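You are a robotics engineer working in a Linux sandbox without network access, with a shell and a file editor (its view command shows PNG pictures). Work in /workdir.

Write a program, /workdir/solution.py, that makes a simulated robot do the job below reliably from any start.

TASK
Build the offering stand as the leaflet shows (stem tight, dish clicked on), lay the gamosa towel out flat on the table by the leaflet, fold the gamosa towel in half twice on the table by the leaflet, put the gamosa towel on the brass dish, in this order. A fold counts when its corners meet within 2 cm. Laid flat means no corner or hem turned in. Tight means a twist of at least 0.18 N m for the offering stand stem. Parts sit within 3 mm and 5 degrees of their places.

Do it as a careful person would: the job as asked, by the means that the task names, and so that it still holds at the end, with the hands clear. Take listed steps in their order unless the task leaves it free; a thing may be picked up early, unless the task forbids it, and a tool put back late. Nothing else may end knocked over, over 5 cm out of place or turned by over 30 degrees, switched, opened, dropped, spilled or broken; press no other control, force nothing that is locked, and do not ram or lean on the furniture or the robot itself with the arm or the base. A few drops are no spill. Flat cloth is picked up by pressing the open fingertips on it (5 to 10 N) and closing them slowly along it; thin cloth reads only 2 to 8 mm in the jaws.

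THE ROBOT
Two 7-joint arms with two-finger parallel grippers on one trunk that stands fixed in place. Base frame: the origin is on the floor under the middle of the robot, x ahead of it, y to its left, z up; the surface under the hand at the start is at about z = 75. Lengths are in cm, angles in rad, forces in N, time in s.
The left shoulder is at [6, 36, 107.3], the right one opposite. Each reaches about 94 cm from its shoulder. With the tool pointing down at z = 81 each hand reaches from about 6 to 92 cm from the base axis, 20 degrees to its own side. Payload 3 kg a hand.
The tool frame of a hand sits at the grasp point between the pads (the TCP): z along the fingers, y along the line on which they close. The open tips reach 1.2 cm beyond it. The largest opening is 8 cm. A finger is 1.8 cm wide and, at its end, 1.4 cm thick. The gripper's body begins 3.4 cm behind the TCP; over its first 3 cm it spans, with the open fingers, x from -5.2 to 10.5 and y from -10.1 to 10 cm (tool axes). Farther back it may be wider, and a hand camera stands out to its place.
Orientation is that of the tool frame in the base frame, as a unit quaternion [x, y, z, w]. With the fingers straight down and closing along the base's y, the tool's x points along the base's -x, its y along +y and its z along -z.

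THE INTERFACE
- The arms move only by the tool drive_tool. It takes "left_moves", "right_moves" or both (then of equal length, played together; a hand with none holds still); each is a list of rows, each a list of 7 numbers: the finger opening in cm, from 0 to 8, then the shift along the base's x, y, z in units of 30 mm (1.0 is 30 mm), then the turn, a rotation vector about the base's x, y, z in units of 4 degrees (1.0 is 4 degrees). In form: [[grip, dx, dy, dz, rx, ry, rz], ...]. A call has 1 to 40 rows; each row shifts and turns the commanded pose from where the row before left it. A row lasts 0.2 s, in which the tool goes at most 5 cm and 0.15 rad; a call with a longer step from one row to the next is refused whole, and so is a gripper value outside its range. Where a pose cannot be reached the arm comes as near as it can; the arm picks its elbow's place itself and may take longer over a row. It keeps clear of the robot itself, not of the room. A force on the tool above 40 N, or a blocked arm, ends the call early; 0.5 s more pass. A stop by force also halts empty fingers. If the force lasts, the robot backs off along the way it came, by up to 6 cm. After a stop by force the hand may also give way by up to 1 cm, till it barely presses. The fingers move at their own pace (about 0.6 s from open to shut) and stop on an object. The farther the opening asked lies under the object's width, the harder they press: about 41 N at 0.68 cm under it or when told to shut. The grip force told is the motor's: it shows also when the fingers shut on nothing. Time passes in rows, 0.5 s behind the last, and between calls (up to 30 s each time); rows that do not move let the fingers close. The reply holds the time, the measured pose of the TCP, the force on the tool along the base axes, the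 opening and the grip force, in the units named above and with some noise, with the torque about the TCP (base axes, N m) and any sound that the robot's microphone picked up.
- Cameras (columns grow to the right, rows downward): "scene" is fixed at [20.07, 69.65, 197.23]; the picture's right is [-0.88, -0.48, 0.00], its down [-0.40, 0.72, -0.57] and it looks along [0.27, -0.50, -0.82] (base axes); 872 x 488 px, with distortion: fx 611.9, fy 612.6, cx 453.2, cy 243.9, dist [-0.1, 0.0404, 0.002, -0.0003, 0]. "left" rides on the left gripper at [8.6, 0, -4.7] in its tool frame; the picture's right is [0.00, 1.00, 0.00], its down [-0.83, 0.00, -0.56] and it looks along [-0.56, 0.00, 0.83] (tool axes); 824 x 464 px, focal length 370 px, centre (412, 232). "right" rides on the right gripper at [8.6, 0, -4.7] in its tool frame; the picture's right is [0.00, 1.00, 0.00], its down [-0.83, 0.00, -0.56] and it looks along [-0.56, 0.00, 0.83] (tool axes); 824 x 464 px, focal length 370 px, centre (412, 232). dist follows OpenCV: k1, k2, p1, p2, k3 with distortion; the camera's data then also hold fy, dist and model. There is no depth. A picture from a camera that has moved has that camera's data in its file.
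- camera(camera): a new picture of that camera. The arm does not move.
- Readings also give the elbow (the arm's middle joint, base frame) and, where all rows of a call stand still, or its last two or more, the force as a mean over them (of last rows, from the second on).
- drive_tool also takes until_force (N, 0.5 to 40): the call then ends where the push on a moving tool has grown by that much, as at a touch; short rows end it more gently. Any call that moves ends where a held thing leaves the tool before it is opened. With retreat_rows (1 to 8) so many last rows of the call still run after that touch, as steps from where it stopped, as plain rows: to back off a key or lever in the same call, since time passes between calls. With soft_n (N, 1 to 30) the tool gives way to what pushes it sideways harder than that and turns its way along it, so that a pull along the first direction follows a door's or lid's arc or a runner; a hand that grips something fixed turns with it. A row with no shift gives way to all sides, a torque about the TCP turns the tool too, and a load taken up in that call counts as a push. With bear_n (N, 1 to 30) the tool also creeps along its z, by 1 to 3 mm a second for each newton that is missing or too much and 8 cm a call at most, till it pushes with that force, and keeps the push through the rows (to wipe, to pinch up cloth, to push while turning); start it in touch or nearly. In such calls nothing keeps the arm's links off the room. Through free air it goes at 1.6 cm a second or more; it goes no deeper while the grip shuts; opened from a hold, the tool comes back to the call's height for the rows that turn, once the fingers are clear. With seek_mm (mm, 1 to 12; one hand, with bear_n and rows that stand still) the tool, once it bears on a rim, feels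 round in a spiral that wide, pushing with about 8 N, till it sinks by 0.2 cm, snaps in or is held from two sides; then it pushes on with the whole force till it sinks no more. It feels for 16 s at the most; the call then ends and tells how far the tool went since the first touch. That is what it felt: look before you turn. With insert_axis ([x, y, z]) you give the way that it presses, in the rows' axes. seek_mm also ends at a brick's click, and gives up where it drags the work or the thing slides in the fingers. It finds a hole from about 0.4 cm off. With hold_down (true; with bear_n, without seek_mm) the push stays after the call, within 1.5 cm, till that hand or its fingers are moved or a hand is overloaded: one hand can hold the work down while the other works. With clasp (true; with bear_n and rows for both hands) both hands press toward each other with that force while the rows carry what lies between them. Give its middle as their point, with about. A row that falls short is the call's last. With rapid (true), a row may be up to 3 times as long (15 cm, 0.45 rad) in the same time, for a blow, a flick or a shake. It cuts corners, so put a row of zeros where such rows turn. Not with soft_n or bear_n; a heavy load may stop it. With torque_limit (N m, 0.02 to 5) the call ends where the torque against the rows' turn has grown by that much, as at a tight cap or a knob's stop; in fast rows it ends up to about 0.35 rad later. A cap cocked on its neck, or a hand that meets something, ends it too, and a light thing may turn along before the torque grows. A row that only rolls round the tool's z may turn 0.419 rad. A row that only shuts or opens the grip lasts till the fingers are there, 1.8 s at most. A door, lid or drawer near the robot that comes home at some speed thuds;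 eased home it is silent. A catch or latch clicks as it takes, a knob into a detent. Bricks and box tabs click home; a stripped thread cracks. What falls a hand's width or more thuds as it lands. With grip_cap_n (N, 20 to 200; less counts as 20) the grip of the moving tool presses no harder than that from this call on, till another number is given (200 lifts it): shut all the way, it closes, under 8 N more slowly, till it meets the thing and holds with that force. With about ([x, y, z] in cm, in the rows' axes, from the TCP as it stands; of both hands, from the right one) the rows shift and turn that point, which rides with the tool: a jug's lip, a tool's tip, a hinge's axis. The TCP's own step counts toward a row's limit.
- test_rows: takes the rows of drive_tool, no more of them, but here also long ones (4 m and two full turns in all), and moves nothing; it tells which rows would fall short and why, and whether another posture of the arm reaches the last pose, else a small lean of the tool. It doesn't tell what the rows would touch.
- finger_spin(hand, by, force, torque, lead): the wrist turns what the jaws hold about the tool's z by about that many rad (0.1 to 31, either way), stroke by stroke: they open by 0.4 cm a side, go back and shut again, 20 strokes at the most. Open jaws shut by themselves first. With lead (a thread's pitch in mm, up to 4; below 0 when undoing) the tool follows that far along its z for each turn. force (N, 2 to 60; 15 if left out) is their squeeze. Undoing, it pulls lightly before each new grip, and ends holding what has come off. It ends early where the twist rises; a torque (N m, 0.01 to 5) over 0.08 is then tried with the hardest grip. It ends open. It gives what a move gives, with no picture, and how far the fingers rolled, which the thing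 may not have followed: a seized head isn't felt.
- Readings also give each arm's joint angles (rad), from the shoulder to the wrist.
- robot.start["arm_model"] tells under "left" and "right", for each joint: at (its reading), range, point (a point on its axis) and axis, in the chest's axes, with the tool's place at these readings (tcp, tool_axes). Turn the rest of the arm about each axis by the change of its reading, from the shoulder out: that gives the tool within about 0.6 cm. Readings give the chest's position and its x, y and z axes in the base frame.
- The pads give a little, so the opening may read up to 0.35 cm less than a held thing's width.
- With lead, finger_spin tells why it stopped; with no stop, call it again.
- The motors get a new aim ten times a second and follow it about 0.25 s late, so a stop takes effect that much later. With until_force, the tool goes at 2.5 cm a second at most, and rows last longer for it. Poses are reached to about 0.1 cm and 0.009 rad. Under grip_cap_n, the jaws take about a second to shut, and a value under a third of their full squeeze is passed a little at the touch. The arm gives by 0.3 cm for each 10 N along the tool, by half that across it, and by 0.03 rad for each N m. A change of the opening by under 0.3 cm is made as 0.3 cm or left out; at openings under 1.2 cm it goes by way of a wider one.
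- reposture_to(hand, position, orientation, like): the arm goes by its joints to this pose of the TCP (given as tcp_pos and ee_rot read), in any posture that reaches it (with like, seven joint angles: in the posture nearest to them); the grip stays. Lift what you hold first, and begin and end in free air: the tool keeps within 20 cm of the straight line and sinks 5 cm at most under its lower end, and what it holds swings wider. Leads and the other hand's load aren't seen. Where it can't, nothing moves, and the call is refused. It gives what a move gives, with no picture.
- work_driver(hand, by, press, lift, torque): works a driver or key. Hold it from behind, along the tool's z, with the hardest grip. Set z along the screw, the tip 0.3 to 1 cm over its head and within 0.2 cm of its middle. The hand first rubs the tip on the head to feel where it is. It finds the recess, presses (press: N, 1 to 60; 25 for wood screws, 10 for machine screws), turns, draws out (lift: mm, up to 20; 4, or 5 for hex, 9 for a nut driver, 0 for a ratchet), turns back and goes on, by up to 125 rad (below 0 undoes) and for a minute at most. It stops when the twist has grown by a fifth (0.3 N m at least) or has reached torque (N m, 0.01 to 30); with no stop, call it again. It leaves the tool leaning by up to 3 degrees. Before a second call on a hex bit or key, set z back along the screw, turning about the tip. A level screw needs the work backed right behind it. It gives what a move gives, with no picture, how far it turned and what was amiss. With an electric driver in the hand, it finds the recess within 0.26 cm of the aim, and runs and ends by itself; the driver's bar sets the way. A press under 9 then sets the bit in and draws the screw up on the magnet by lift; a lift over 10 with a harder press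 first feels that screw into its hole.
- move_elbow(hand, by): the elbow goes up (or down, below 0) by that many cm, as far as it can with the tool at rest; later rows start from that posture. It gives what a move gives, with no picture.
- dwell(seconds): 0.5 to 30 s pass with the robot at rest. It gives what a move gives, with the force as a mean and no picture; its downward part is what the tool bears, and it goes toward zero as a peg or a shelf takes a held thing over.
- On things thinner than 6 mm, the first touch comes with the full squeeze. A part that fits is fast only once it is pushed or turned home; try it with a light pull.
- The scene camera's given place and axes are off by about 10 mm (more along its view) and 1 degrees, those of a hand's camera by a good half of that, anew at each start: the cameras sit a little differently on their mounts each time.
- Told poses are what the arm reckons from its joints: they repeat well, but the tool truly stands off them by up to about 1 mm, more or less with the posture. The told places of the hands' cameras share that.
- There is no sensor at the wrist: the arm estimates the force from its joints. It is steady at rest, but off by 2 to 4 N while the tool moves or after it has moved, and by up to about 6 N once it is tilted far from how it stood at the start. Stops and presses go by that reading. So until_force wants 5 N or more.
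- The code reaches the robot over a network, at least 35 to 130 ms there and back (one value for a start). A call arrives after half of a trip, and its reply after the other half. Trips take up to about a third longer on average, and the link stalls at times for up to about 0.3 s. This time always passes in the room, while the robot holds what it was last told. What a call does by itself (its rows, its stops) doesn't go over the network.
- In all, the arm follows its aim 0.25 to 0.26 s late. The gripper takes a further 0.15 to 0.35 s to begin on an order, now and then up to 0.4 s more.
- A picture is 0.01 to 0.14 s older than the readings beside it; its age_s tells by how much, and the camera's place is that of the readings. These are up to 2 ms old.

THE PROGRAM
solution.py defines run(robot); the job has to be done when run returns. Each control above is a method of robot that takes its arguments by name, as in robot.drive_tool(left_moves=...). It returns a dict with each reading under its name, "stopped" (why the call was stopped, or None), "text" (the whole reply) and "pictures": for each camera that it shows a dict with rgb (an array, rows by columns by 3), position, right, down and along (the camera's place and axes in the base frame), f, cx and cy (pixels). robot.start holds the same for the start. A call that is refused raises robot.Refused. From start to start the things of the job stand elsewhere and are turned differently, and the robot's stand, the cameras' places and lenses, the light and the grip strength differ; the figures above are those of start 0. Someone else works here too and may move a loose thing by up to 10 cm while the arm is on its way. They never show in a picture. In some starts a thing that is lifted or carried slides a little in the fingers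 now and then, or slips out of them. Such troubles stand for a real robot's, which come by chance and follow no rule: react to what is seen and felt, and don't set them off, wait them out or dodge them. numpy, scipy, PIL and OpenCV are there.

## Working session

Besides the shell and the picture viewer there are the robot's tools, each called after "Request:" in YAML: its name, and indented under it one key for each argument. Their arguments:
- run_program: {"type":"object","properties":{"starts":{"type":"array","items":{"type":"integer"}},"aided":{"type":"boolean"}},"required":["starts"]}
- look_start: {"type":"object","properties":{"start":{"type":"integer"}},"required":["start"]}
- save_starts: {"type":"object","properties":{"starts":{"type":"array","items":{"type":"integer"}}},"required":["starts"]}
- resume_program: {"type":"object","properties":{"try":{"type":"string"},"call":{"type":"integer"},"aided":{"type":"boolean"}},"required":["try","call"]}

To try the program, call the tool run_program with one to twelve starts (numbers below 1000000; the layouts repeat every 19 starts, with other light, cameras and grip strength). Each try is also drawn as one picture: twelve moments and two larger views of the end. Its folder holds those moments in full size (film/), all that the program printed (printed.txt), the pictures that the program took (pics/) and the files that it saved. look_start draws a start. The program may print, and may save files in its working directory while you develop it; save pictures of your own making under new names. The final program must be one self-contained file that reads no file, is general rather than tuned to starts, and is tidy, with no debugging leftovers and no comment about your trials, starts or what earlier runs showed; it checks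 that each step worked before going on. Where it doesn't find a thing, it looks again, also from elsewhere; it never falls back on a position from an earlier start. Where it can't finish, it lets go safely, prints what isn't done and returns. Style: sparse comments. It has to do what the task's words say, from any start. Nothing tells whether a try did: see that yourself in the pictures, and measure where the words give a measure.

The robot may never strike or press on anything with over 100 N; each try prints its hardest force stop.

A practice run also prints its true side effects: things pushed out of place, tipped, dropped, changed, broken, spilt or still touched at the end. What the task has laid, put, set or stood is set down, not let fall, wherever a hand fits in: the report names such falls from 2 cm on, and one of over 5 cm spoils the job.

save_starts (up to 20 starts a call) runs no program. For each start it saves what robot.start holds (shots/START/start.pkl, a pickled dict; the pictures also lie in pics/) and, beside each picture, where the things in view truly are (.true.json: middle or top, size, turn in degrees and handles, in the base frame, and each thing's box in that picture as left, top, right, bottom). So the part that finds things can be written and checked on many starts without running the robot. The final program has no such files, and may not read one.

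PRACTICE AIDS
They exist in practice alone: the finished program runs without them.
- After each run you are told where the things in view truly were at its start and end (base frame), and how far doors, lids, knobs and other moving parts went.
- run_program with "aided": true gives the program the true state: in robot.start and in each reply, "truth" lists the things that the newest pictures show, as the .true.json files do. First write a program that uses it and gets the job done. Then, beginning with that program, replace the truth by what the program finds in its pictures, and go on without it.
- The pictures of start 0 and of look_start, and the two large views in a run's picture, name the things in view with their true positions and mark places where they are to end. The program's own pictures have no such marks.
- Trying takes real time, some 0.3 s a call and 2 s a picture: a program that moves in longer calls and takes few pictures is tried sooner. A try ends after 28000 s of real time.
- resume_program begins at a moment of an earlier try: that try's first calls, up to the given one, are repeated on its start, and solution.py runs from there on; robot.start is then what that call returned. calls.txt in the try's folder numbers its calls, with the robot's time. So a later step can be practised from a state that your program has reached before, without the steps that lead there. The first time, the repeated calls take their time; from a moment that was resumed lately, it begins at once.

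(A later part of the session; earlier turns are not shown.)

View /workdir/tmp/a.png

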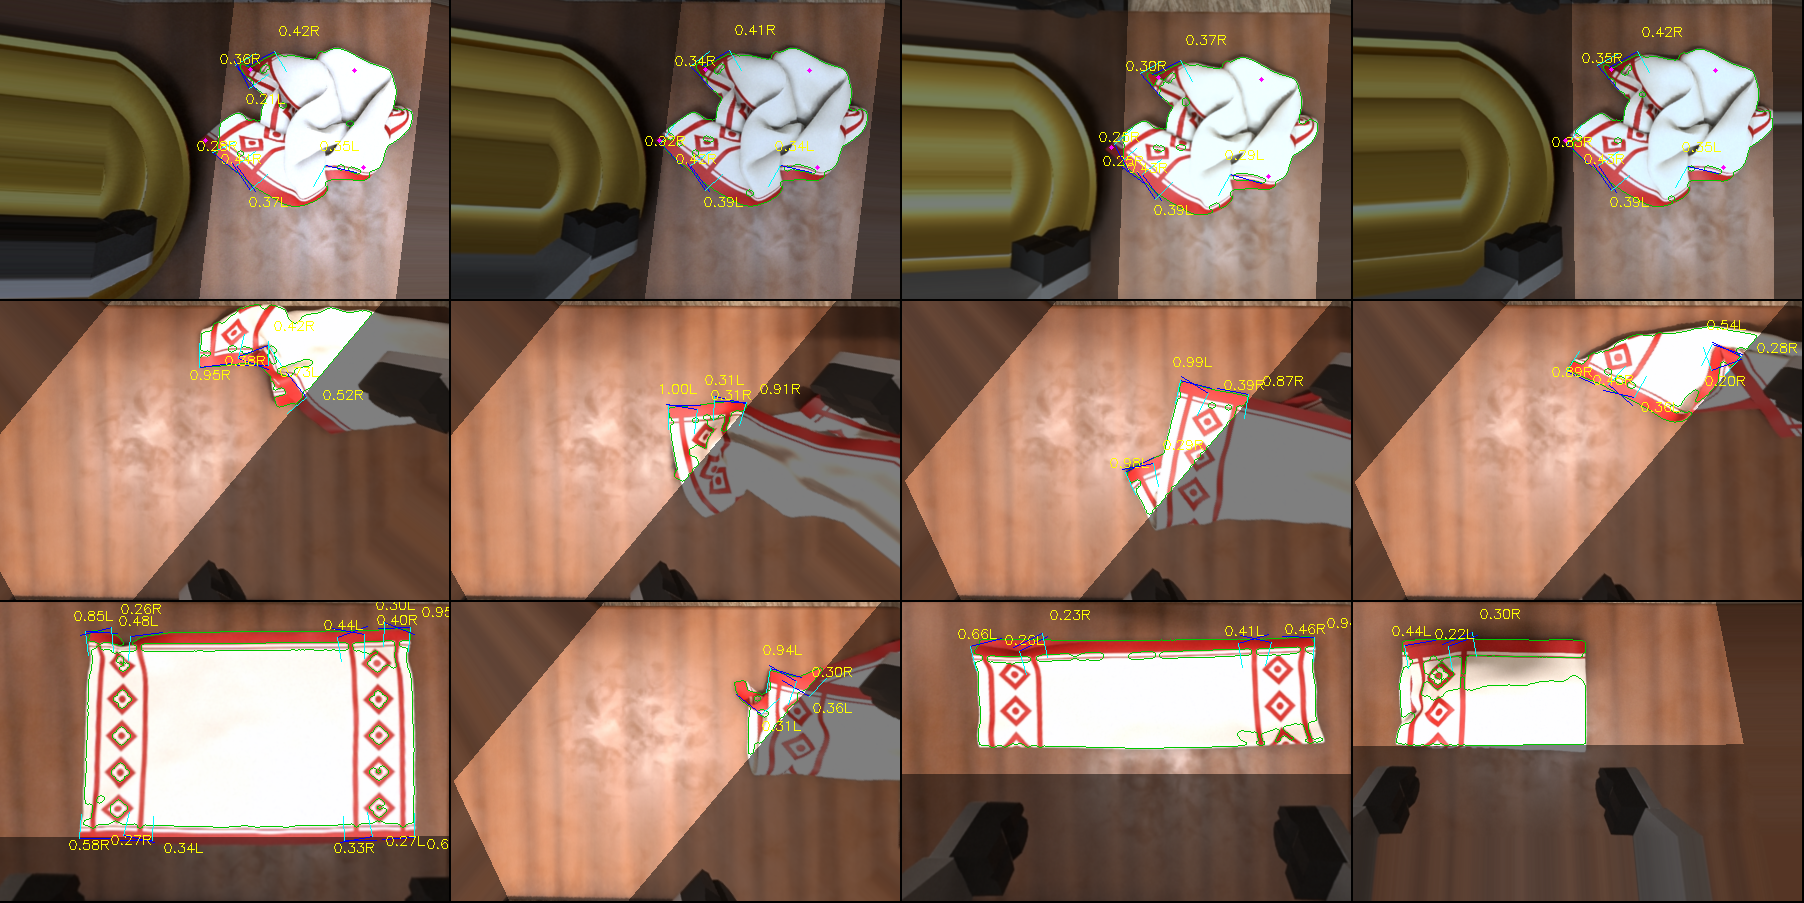

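```bash
cd /workdir/dev; ls; ls src; wc -l src/*; cat src/a_motion.py
```

```text
base0.py
build.sh
crop.py
e1.py
e10.py
e11.py
e12.py
e13.py
e14.py
e15.py
e16.py
e17.py
e18.py
e19.py
e2.py
e20.py
e21.py
e22.py
e23.py
e24.py
e25.py
e26.py
e27.py
e28.py
e29.py
e3.py
e30.py
e31.py
e32.py
e33.py
e34.py
e35.py
e36.py
e4.py
e5.py
e6.py
e7.py
e8.py
e9.py
last.sh
mkres.py
mont.py
offl.py
src
t_ba.py
t_cal.py
t_cl2.py
t_cls.py
t_col.py
t_d3.py
t_d4.py
t_d5.py
t_dish.py
t_dish2.py
t_fing.py
t_parts.py
t_pat.py
t_rz.py
t_sh.py
t_st.py
t_tab.py
t_x.py
x_collect.py
x_e1.py
x_e2.py
x_hook.py
x_res.py
x_stand.py
x_survey_old.py
a_motion.py
b_view.py
c_survey.py
d_parts.py
e_stand.py
f_cloth.py
  293 src/a_motion.py
  160 src/b_view.py
   34 src/c_survey.py
  115 src/d_parts.py
  380 src/e_stand.py
   76 src/f_cloth.py
 1058 total
"""Builds the offering stand, lays the gamosa flat, folds it twice and puts it on the dish.

After a first survey everything is reckoned in the table's frame: the origin lies under the middle
of its near edge, x points to the leaflet, y to the left. Lengths are in cm.
"""
import itertools
import math
from math import radians as rad

import cv2
import numpy as np
from scipy.optimize import least_squares, minimize
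from scipy.spatial.transform import Rotation

TABLE = 75.0
HALF_WIDTH = 42.0
LEAFLET = 37.8
TIP = 1.23
CAMERA_AT = np.array([8.6, 0.0, -4.7])
CAMERA_LEAN = rad(34.2)
PAD_CORNER = np.array([0.9, 4.92, 0.92])
FINGER_ROW = 320
UP = np.array([0.0, 0.0, 1.0])
DOWN = np.diag([-1.0, 1.0, -1.0])


class Trouble(Exception):
    """A step did not work out and may be tried again."""


class Stuck(Exception):
    """The job cannot go on."""


def norm(v):
    return float(np.linalg.norm(v))


def unit(v):
    return np.asarray(v, float) / max(norm(v), 1e-9)


def at(xy, z):
    xy = np.asarray(xy, float)[..., :2]
    return np.concatenate([xy, np.full_like(xy[..., :1], z)], -1)


def heading(angle):
    return np.stack([np.cos(angle), np.sin(angle)], -1)


def around(count):
    return heading(np.arange(count) * math.tau / count)


def angle_of(v):
    return math.atan2(v[1], v[0])


def left_of(v):
    return np.array([-v[1], v[0]])


def wrap(angle, near=0.0):
    return near + (angle - near + math.pi) % math.tau - math.pi


def turned(vector):
    return Rotation.from_rotvec(vector).as_matrix()


def grid(low, high, step):
    return np.stack(np.meshgrid(*(np.arange(a, b + step / 2, step) for a, b in zip(low, high)), indexing='ij'), -1)


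def ramp(value, low, high):
    return np.clip((value - low) / (high - low), 0, 1)


class Pose:
    """A TCP place, a yaw (from the camera toward the fingers) and a lean (the level vector, in rad, that the fingers point to)."""

    def __init__(self, pos, yaw, lean=(0.0, 0.0)):
        self.pos, self.yaw, self.lean = np.array(pos, float), float(yaw), np.array(lean, float)

    @classmethod
    def of(cls, pos, rot, near):
        lean = unit(rot[:2, 2]) * math.acos(np.clip(-rot[2, 2], -1, 1))
        rest = cls(pos, 0, lean).rot.T @ rot
        return cls(pos, wrap(-math.atan2(rest[1, 0], rest[0, 0]), near), lean)

    @property
    def rot(self):
        return turned([self.lean[1], -self.lean[0], 0]) @ turned(UP * self.yaw) @ DOWN

    def to(self, pos):
        return Pose(pos, self.yaw, self.lean)

    def moved(self, shift):
        return self.to(self.pos + shift)

    def level(self, z):
        return self.to(at(self.pos, z))

    def toward(self, other, part):
        return Pose(*(a + (b - a) * part for a, b in
                      ((self.pos, other.pos), (self.yaw, other.yaw), (self.lean, other.lean))))


def viewpoint(eye, yaw, tilt):
    """The pose that puts the hand camera at eye, looking tilt away from straight down toward yaw."""
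    pose = Pose(eye, yaw, heading(yaw) * (tilt - CAMERA_LEAN))
    return pose.moved(-pose.rot @ CAMERA_AT)


class Hand:
    def __init__(self, rig, name):
        self.rig, self.name = rig, name
        self.side = 1 if name == 'left' else -1
        self.grip, self.yaw = 8.0, 0.0
        self.mount, self.balance = np.zeros(6), np.ones(3)

    def reading(self, key):
        return self.rig.state[f'{self.name}_{key}']

    @property
    def pos(self):
        return self.rig.local(self.reading('tcp_pos'))

    @property
    def rot(self):
        return self.rig.axes.T @ Rotation.from_quat(self.reading('ee_rot')).as_matrix()

    @property
    def pose(self):
        return Pose.of(self.pos, self.rot, self.yaw)

    @property
    def gap(self):
        return self.reading('finger_gap')

    @property
    def force(self):
        return self.rig.axes.T @ self.rig.state.get(f'{self.name}_mean force', self.reading('force'))

    @property
    def shoulder(self):
        return self.rig.local([6.0, 36.0 * self.side, 107.3])

    def bearing(self, pos):
        return angle_of(pos[:2] - self.shoulder[:2])

    def easy_yaw(self, pos):
        """The yaw at which the wrist is in the middle of its range."""
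        return self.bearing(pos) - self.side * rad(45)

    def stretch(self, pose):
        """How far the wrist is from the shoulder; the arm spans about 72."""
        axis = pose.rot[:, 2]
        offset = pose.pos - 20.7 * axis - self.shoulder
        return math.hypot(offset @ axis, norm(np.cross(offset, axis)) - 8.8)

    def reaching(self, pose, limit=68.0):
        """The pose, leant away from the shoulder as far as the reach needs."""
        out = heading(self.bearing(pose.pos))
        for extra in np.radians(np.arange(0, 70, 2)):
            leant = Pose(pose.pos, pose.yaw, pose.lean + out * extra)
            if self.stretch(leant) < limit:
                break
        return leant

    def move(self, *way, **options):
        return self.rig.move({self: way}, **options)

    def can(self, *way):
        return self.rig.can({self: way})

    def way_to(self, pose, height):
        now = self.pose
        return now.level(max(now.pos[2], height)), pose.level(max(pose.pos[2], height)), pose

    def rise(self, z):
        """Goes up to z, giving up some of its lean and yaw where the arm needs that."""
        now = self.pose
        if now.pos[2] > z - 0.5:
            return
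        for ease, shift in itertools.product((0, 0.25, 0.6, 1), (0, 6, -6)):
            goal = now.toward(Pose(now.pos, self.easy_yaw(now.pos)), ease).to(at(now.pos[:2] + shift * heading(self.bearing(now.pos)), z))
            if self.can(goal):
                return self.move(goal, step=3)
        self.rig.call('move_elbow', hand=self.name, by=10)
        self.move(now.level(z))

    def straighten(self, place, z=104):
        """Lifts the hand and brings the arm to its usual posture over a place."""
        self.rise(z - 2)
        pose = Pose(at(place, z), self.easy_yaw(place))
        pose = self.reaching(pose.moved(at(heading(self.bearing(place)), 0) * max(40 - self.stretch(pose), 0)))
        self.rig.call('reposture_to', hand=self.name, position=(self.rig.origin + self.rig.axes @ pose.pos).tolist(),
                      orientation=Rotation.from_matrix(self.rig.axes @ pose.rot).as_quat().tolist(),
                      like=[0.1, 0.0, 0.1, 2.0, 0.0, 1.1, -0.8])
        self.yaw = pose.yaw

    def park(self):
        self.straighten(self.rig.local([42, 42 * self.side, 0]), 114)

    def settle(self, pose):
        for _ in range(3):
            self.move(pose, step=2)
            if norm(self.pos - pose.pos) < 0.06:
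                break

    def touch(self, shift, force=5, step=0.4):
        """Moves until something is felt; tells whether it was."""
        return bool(self.move(self.pose.moved(shift), step=step, until_force=force)['stopped'])

    def stay(self, rows=1, **options):
        return self.rig.drive({self: [[self.grip] + [0.0] * 6] * rows}, **options)

    def open(self, grip):
        self.grip = grip
        return self.stay()

    def look(self):
        picture = self.rig.call('camera', camera=self.name)['pictures'][self.name]
        return View(picture, self)


class Rig:
    def __init__(self, robot):
        self.robot, self.state = robot, robot.start
        self.origin, self.axes = np.zeros(3), np.eye(3)
        self.left, self.right = self.hands = Hand(self, 'left'), Hand(self, 'right')

    def local(self, point):
        return (np.asarray(point, float) - self.origin) @ self.axes

    def adopt_frame(self, origin, yaw):
        self.origin, self.axes = at(origin, 0), turned(UP * yaw)
        for hand in self.hands:
            hand.yaw -= yaw

    def call(self, control, **arguments):
        try:
            reply = getattr(self.robot, control)(**arguments)
        except self.robot.Refused as refusal:
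            raise Trouble(f'{control} was refused: {refusal}')
        if 'left_tcp_pos' in reply:
            self.state = reply
        return reply

    def row(self, grip, a, b):
        spin = Rotation.from_matrix(b.rot @ a.rot.T).as_rotvec(degrees=True)
        return [float(v) for v in (grip, *self.axes @ (b.pos - a.pos) / 3, *self.axes @ spin / 4)]

    def paths(self, ways, step, turn):
        paths = {hand: [hand.pose] for hand in ways}
        for goals in zip(*ways.values()):
            legs = [(path, path[-1], goal) for path, goal in zip(paths.values(), goals)]
            count = max(math.ceil(max(norm(b.pos - a.pos) / step, (abs(b.yaw - a.yaw) + norm(b.lean - a.lean)) / turn) - 0.01)
                        for _, a, b in legs)
            for path, a, b in legs:
                path += [a.toward(b, (i + 1) / count) for i in range(count)]
        return {hand: path if len(path) > 1 else path * 2 for hand, path in paths.items()}

    def rows(self, paths):
        return {hand: [self.row(hand.grip, a, b) for a, b in zip(path, path[1:])] for hand, path in paths.items()}

    def can(self, ways):
        rows = self.rows(self.paths(ways, 25, 0.7))
        return 'fall short' not in self.call('test_rows', **{f'{hand.name}_moves': rows[hand] for hand in rows})['text']

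    def drive(self, rows, **options):
        reply = self.call('drive_tool', **{f'{hand.name}_moves': rows[hand] for hand in rows}, **options)
        stop = reply['stopped'] or ''
        if 'left the tool' in stop:
            raise Trouble('it slipped out of the fingers')
        if 'passed its limit' in stop or 'blocked' in stop:
            raise Trouble('the arm met something')
        if 'out of reach' in reply['text']:
            raise Trouble('a pose was out of reach')
        return reply

    def move(self, ways, step=4.0, turn=0.14, **options):
        paths = self.paths(ways, step, turn)
        for first in range(0, len(next(iter(paths.values()))) - 1, 40):
            part = {hand: path[first:first + 41] for hand, path in paths.items()}
            for hand, path in part.items():
                hand.yaw = (min(pose.yaw for pose in path) + max(pose.yaw for pose in path)) / 2
            reply = self.drive(self.rows(part), **options)
            if reply['stopped']:
                break
        return reply
```

```bash
cd /workdir/dev; cat src/b_view.py src/c_survey.py src/f_cloth.py
```

```text
class View:
    """A hand camera's picture, with its pose corrected for how the camera sits on its mount."""

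    def __init__(self, picture, hand):
        self.raw = np.ascontiguousarray(picture['rgb'], np.uint8)
        self.told_eye = hand.rig.local(picture['position'])
        self.told_axes = hand.rig.axes.T @ np.array([picture[key] for key in ('right', 'down', 'along')], float).T
        self.focal, self.centre = picture['f'], np.array([picture['cx'], picture['cy']]) - 0.5
        self.remount(hand.mount)
        self.rebalance(hand.balance)

    def remount(self, mount):
        self.eye = self.told_eye + self.told_axes @ mount[:3]
        self.axes = self.told_axes @ turned(mount[3:])

    def rebalance(self, balance):
        self.rgb = cv2.GaussianBlur(np.minimum(self.raw * balance, 255).astype(np.float32), (0, 0), 0.6)

    def pixels(self, points):
        local = (np.asarray(points, float) - self.eye) @ self.axes
        return local[..., :2] / np.maximum(local[..., 2:], 1e-3) * self.focal + self.centre

    def rays(self, pixels):
        flat = (np.asarray(pixels, float) - self.centre) / self.focal
        rays = np.concatenate([flat, np.ones_like(flat[..., :1])], -1) @ self.axes.T
        return rays / np.linalg.norm(rays, axis=-1, keepdims=True)

    def clear(self, pixels, floor=FINGER_ROW):
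        """Whether pixels lie in the picture and above the band that the fingers travel in."""
        u, v = pixels[..., 0], pixels[..., 1]
        height, width = self.raw.shape[:2]
        return (u > 2) & (u < width - 3) & (v > 2) & (v < min(floor, height - 3))

    def colours(self, pixels):
        pixels = pixels.astype(np.float32)
        colours = cv2.remap(self.rgb, pixels.reshape(len(pixels), -1, 2), None, cv2.INTER_LINEAR, borderMode=cv2.BORDER_REPLICATE)
        return colours.reshape(pixels.shape[:-1] + (3,))

    def sample(self, points, floor=FINGER_ROW):
        pixels = self.pixels(points)
        return self.colours(pixels), self.clear(pixels, floor)


def steepest_rise(profile):
    rise = np.maximum(np.diff(profile), 0)
    first = max(rise.argmax() - 2, 0)
    weights = rise[first:first + 5] + 1e-6
    return first + 0.5 + weights @ np.arange(len(weights)) / weights.sum()


def find_pads(views):
    """The outer tip corners of the two open pads in the picture, and the colour of the grey fingers beside them."""
    stack = np.array([view.raw for view in views])
    colour, brightest = stack.mean(0), cv2.GaussianBlur(stack.max((0, 3)).astype(np.float32), (0, 0), 0.8)
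    grey = colour.max(2)
    dark = (brightest < 1.5 * np.percentile(brightest[340:], 6) + 12).astype(np.uint8)
    dark[:280] = 0
    count, labels, stats, middles = cv2.connectedComponentsWithStats(cv2.morphologyEx(dark, cv2.MORPH_OPEN, np.ones((9, 9))))
    corners, greys = [], []
    for side in (-1, 1):
        pad = max(range(1, count), key=lambda i: stats[i, 4] * ((middles[i, 0] - views[0].centre[0]) * side > 0))
        rows, columns = np.nonzero(labels == pad)
        top = int(np.percentile(rows, 2))
        lines = np.arange(top + 8, min(top + 38, rows.max()))
        rough = [side * (side * columns[rows == v]).max() for v in lines]
        edge = np.polyfit(lines, [u + side * (steepest_rise(grey[v, u + side * np.arange(-5, 7)]) - 5)
                                  for u, v in zip(rough, lines)], 1)
        tip = np.median([top + 4 - steepest_rise(grey[top + 4 - np.arange(14), int(np.polyval(edge, top)) - side * i])
                         for i in range(10, 28)])
        corners.append([np.polyval(edge, tip), tip])
        greys += [colour[v, u + side * 9] for u, v in zip(rough, lines)]
    return np.array(corners), np.median(greys, 0)


def match_features(views):
    sift = cv2.SIFT_create(2500, contrastThreshold=0.02)
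    features, pairs = [], []
    for view in views:
        points, looks = sift.detectAndCompute(cv2.cvtColor(view.raw[:FINGER_ROW], cv2.COLOR_RGB2GRAY), None)
        features.append((view, np.array([point.pt for point in points]) - 0.25, looks))
    for (a, pixels_a, looks_a), (b, pixels_b, looks_b) in itertools.combinations(features, 2):
        good = [(best.queryIdx, best.trainIdx) for best, second in cv2.BFMatcher().knnMatch(looks_a, looks_b, k=2)
                if best.distance < 0.8 * second.distance]
        if good and norm(a.told_eye - b.told_eye) > 2:
            first, second = np.array(good).T
            pairs.append((a, b, pixels_a[first], pixels_b[second]))
    return pairs


def calibrate(hand, views):
    """Finds the camera's white balance and its offset on its mount, with the hand still at the last view.

    The offset puts the pads where they are seen and makes the sight lines of matching features meet.
    """
    corners, grey = find_pads(views)
    pads = hand.pos + (PAD_CORNER * [[1, -1, 1], [1, 1, 1]]) @ hand.rot.T
    pairs = match_features(views)

    def misses(mount):
        for view in views:
            view.remount(mount)
        out = []
        for a, b, pixels_a, pixels_b in pairs:
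            base, ray_a, ray_b = unit(b.eye - a.eye), a.rays(pixels_a), b.rays(pixels_b)
            plane_a, plane_b = np.cross(base, ray_a), np.cross(base, ray_b)
            out.append((plane_a * ray_b).sum(1) * a.focal / np.sqrt((plane_a ** 2 + plane_b ** 2).sum(1)))
        return np.concatenate(out)

    def costs(mount):
        seen = misses(mount)[keep] / noise
        return np.concatenate([np.arcsinh(seen) * math.sqrt(60 / max(len(seen), 60)),
                               (views[-1].pixels(pads) - corners).ravel() / 0.7, mount / usual])

    mount, usual = np.zeros(6), np.array([0.5, 0.5, 1.0, 0.01, 0.01, 0.01])
    for gate, noise in ((0, 1.0), (12, 2.0), (4, 0.8), (1.5, 0.4)):
        keep = abs(misses(mount)) < gate
        mount = least_squares(costs, mount, x_scale=usual).x
    hand.mount, hand.balance = mount, grey.max() / grey
    for view in views:
        view.remount(hand.mount)
        view.rebalance(hand.balance)


def chroma(colours):
    """Log ratios of green to red and of blue to green, and the log brightness."""
    logs = np.log(colours + 6)
    return logs[..., 1] - logs[..., 0], logs[..., 2] - logs[..., 1], logs[..., 0]


def find_table(views):
    """The middle of the table's near edge and the table's yaw, from where its wood ends in all views."""
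    step = 0.5
    points = grid((-20, -100), (140, 100), step)
    slopes, counts = np.zeros(points.shape, np.float32), np.full(points.shape[:2], 1.5, np.float32)
    for view in views:
        colours, clear = view.sample(at(points, TABLE))
        green, _, light = chroma(colours)
        wood = cv2.GaussianBlur(0.7 * light - 4 * green, (0, 0), 1)
        clear = cv2.erode(clear.astype(np.uint8), np.ones((5, 5)))
        slopes += np.tanh(np.stack(np.gradient(wood), -1) / 0.1) * clear[..., None]
        counts += clear
    slopes /= counts[..., None]

    def best_at(yaw):
        axes = np.array([heading(yaw), left_of(heading(yaw))])
        places = grid((-10, -110), (130, 110), step) @ axes
        index = ((places - points[0, 0]) / step)[..., ::-1].astype(np.float32)
        ahead, aside = np.moveaxis(cv2.remap(slopes, index, None, cv2.INTER_LINEAR) @ axes.T, -1, 0)
        half, deep = round(HALF_WIDTH / step), round(LEAFLET / step)
        sides = np.roll(cv2.blur(aside, (1, deep)), -deep // 2, 0)
        score = (cv2.blur(ahead, (2 * half, 1)) + 0.5 * (np.roll(sides, half, 1) - np.roll(sides, -half, 1))
                 - 0.3 * np.roll(cv2.blur(ahead, (half, 1)), -deep, 0))
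        best = np.unravel_index(score.argmax(), score.shape)
        return float(score[best]), yaw, places[best]

    _, yaw, _ = max(best_at(yaw) for yaw in np.radians(np.arange(-75, 76, 1.5)))
    score, yaw, origin = max(best_at(yaw + extra) for extra in np.radians(np.arange(-1, 1.1, 0.25)))
    return origin, yaw, score


def survey(rig):
    """Looks round with both hands, calibrates their cameras and takes the table's frame."""
    views = {hand: [] for hand in rig.hands}
    for x, y, z, yaw, tilt in ((42, 22, 116, 35, 30), (32, 22, 125, 0, 20), (52, 22, 122, 0, 8),
                               (48, 42, 118, -50, 30), (62, 38, 120, -95, 20)):
        rig.move({hand: [viewpoint(np.array([x, y * hand.side, z]), rad(yaw) * hand.side, rad(tilt))] for hand in rig.hands})
        for hand in rig.hands:
            views[hand].append(hand.look())
    for hand in rig.hands:
        calibrate(hand, views[hand])
    views = views[rig.left] + views[rig.right]
    origin, yaw, score = find_table(views)
    if score < 0.6:
        raise Trouble('the table was not found')
    rig.adopt_frame(origin, yaw)
    for view in views:
        view.eye, view.axes = rig.local(view.eye), rig.axes.T @ view.axes
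    return views


def overhead(hand, place, height, yaw=None, tilt=rad(10)):
    """Brings the camera straight over a place, at a yaw near the given one, and takes a picture."""
    easy = hand.easy_yaw(place)
    wanted = hand.pose.yaw if yaw is None else yaw
    poses = [viewpoint(at(place, TABLE + height), option, tilt) for option in easy + np.radians(np.arange(-135, 136, 15))]
    poses.sort(key=lambda pose: abs(pose.yaw - wanted) + max(hand.stretch(pose) - 66, 34 - hand.stretch(pose), 0))
    for pose in poses[:8]:
        way = hand.way_to(hand.reaching(pose), pose.pos[2])
        if hand.can(*way):
            hand.move(*way)
            return hand.look()
    raise Trouble('no viewpoint is in reach')


def red(colours):
    return ramp(chroma(colours)[0], -0.42, -0.68)


def white(colours):
    green, blue, _ = chroma(colours)
    return ramp(green, -0.06, -0.02) * ramp(blue, -0.2, -0.12)


def disc(width):
    return cv2.getStructuringElement(cv2.MORPH_ELLIPSE, (2 * round(width / 2 / Sheet.STEP) + 1,) * 2)


class Corner:
    """A corner of the towel: its tip, and the directions of the red long hem and of the white end from there."""
    PRINT = [(grid(low, high, 0.2).reshape(-1, 2), is_red) for low, high, is_red in (
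        ((0.3, 0.3), (1.7, 1.1), True), ((2.0, 0.3), (4.0, 1.1), True), ((1.6, 1.8), (1.6, 3.6), True),
        ((-0.9, 0.2), (-0.3, 1.4), False), ((0.2, -0.9), (3.6, -0.3), False), ((0.3, 1.9), (0.9, 3.5), False),
        ((2.3, 1.9), (3.1, 2.9), False))]

    def __init__(self, tip, hem, end, score):
        self.tip, self.hem, self.end, self.score = tip, hem, end, score
        self.inward = unit(hem + end)
        self.hem_on_left = hem @ left_of(end) > 0


class Sheet:
    """The towel from above: a map of its red print, and the outline of all cloth that hangs together with it."""
    STEP = 0.125

    def __init__(self, views, low=(0, -14), high=(LEAFLET - 0.5, HALF_WIDTH), z=TABLE + 0.1):
        self.points = grid(low, high, self.STEP)
        self.red, self.seen = mosaic(views, red, self.points, z)
        whites = [np.where(clear, white(colours), 1) for colours, clear in (view.sample(at(self.points, z)) for view in views)]
        self.red *= self.seen
        cloth = (cv2.GaussianBlur(np.min(whites, 0).astype(np.float32) * self.seen, (0, 0), 1) > 0.5) | (self.red > 0.5)
        cloth = cv2.morphologyEx(cv2.morphologyEx(cloth.astype(np.uint8), cv2.MORPH_CLOSE, disc(0.6)), cv2.MORPH_OPEN, disc(0.5))
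        _, labels = cv2.connectedComponents(cloth)
        amounts = np.bincount(labels.ravel(), (self.red * cloth).ravel()) * self.STEP ** 2
        self.mask = (labels == amounts.argmax()) & (amounts.max() > 2)
        self.cloth = self.points[self.mask]

    def amount(self, layer, points):
        index = ((points - self.points[0, 0]) / self.STEP)[..., ::-1].astype(np.float32)
        return cv2.remap(layer.astype(np.float32), index.reshape(-1, index.shape[-2], 2), None, cv2.INTER_LINEAR).reshape(index.shape[:-1])

    def refine_corner(self, tip, angle, turn):
        best = None
        for reach, twist in ((0.3, 8), (0.1, 3)):
            options = grid((-2,) * 4, (2,) * 4, 1).reshape(-1, 4) * [reach / 2, reach / 2, rad(twist) / 2, rad(twist)]
            options += [*tip, angle, angle + turn * math.pi / 2] if best is None else best
            axes = heading(options[:, 2:])
            scores = np.prod([abs(self.amount(self.red, options[:, None, :2] + spots @ axes).mean(1) - (not is_red))
                              for spots, is_red in Corner.PRINT], 0) - 0.1 * abs((axes[:, 0] * axes[:, 1]).sum(1))
            best = options[scores.argmax()]
        return Corner(best[:2], *heading(best[2:]), float(scores.max()))

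    def corners(self, least=0.4):
        """The corners that the print shows, the clearest first."""
        half = round(4.5 / self.STEP)
        shapes = list(itertools.product(np.radians(np.arange(0, 360, 10)), (1, -1)))
        best, which = np.full(self.red.shape, -9.0), np.zeros(self.red.shape, int)
        for index, (angle, turn) in enumerate(shapes):
            kernel = np.zeros((2 * half + 1,) * 2, np.float32)
            for spots, is_red in Corner.PRINT:
                cells = np.round(spots @ [heading(angle), turn * left_of(heading(angle))] / self.STEP).astype(int) + half
                np.add.at(kernel, tuple(cells.T), (1 if is_red else -1) / len(spots))
            score = cv2.filter2D(self.red, -1, kernel, borderType=cv2.BORDER_CONSTANT)
            which[score > best] = index
            best = np.maximum(best, score)
        peaks = np.argwhere((best == cv2.dilate(best, disc(1))) & (best > 1.7))
        found = [self.refine_corner(self.points[i, j], *shapes[which[i, j]]) for i, j in peaks]
        found = sorted((corner for corner in found if corner.score > least), key=lambda corner: -corner.score)
        return [corner for i, corner in enumerate(found) if all(norm(corner.tip - other.tip) > 2 for other in found[:i])]
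```

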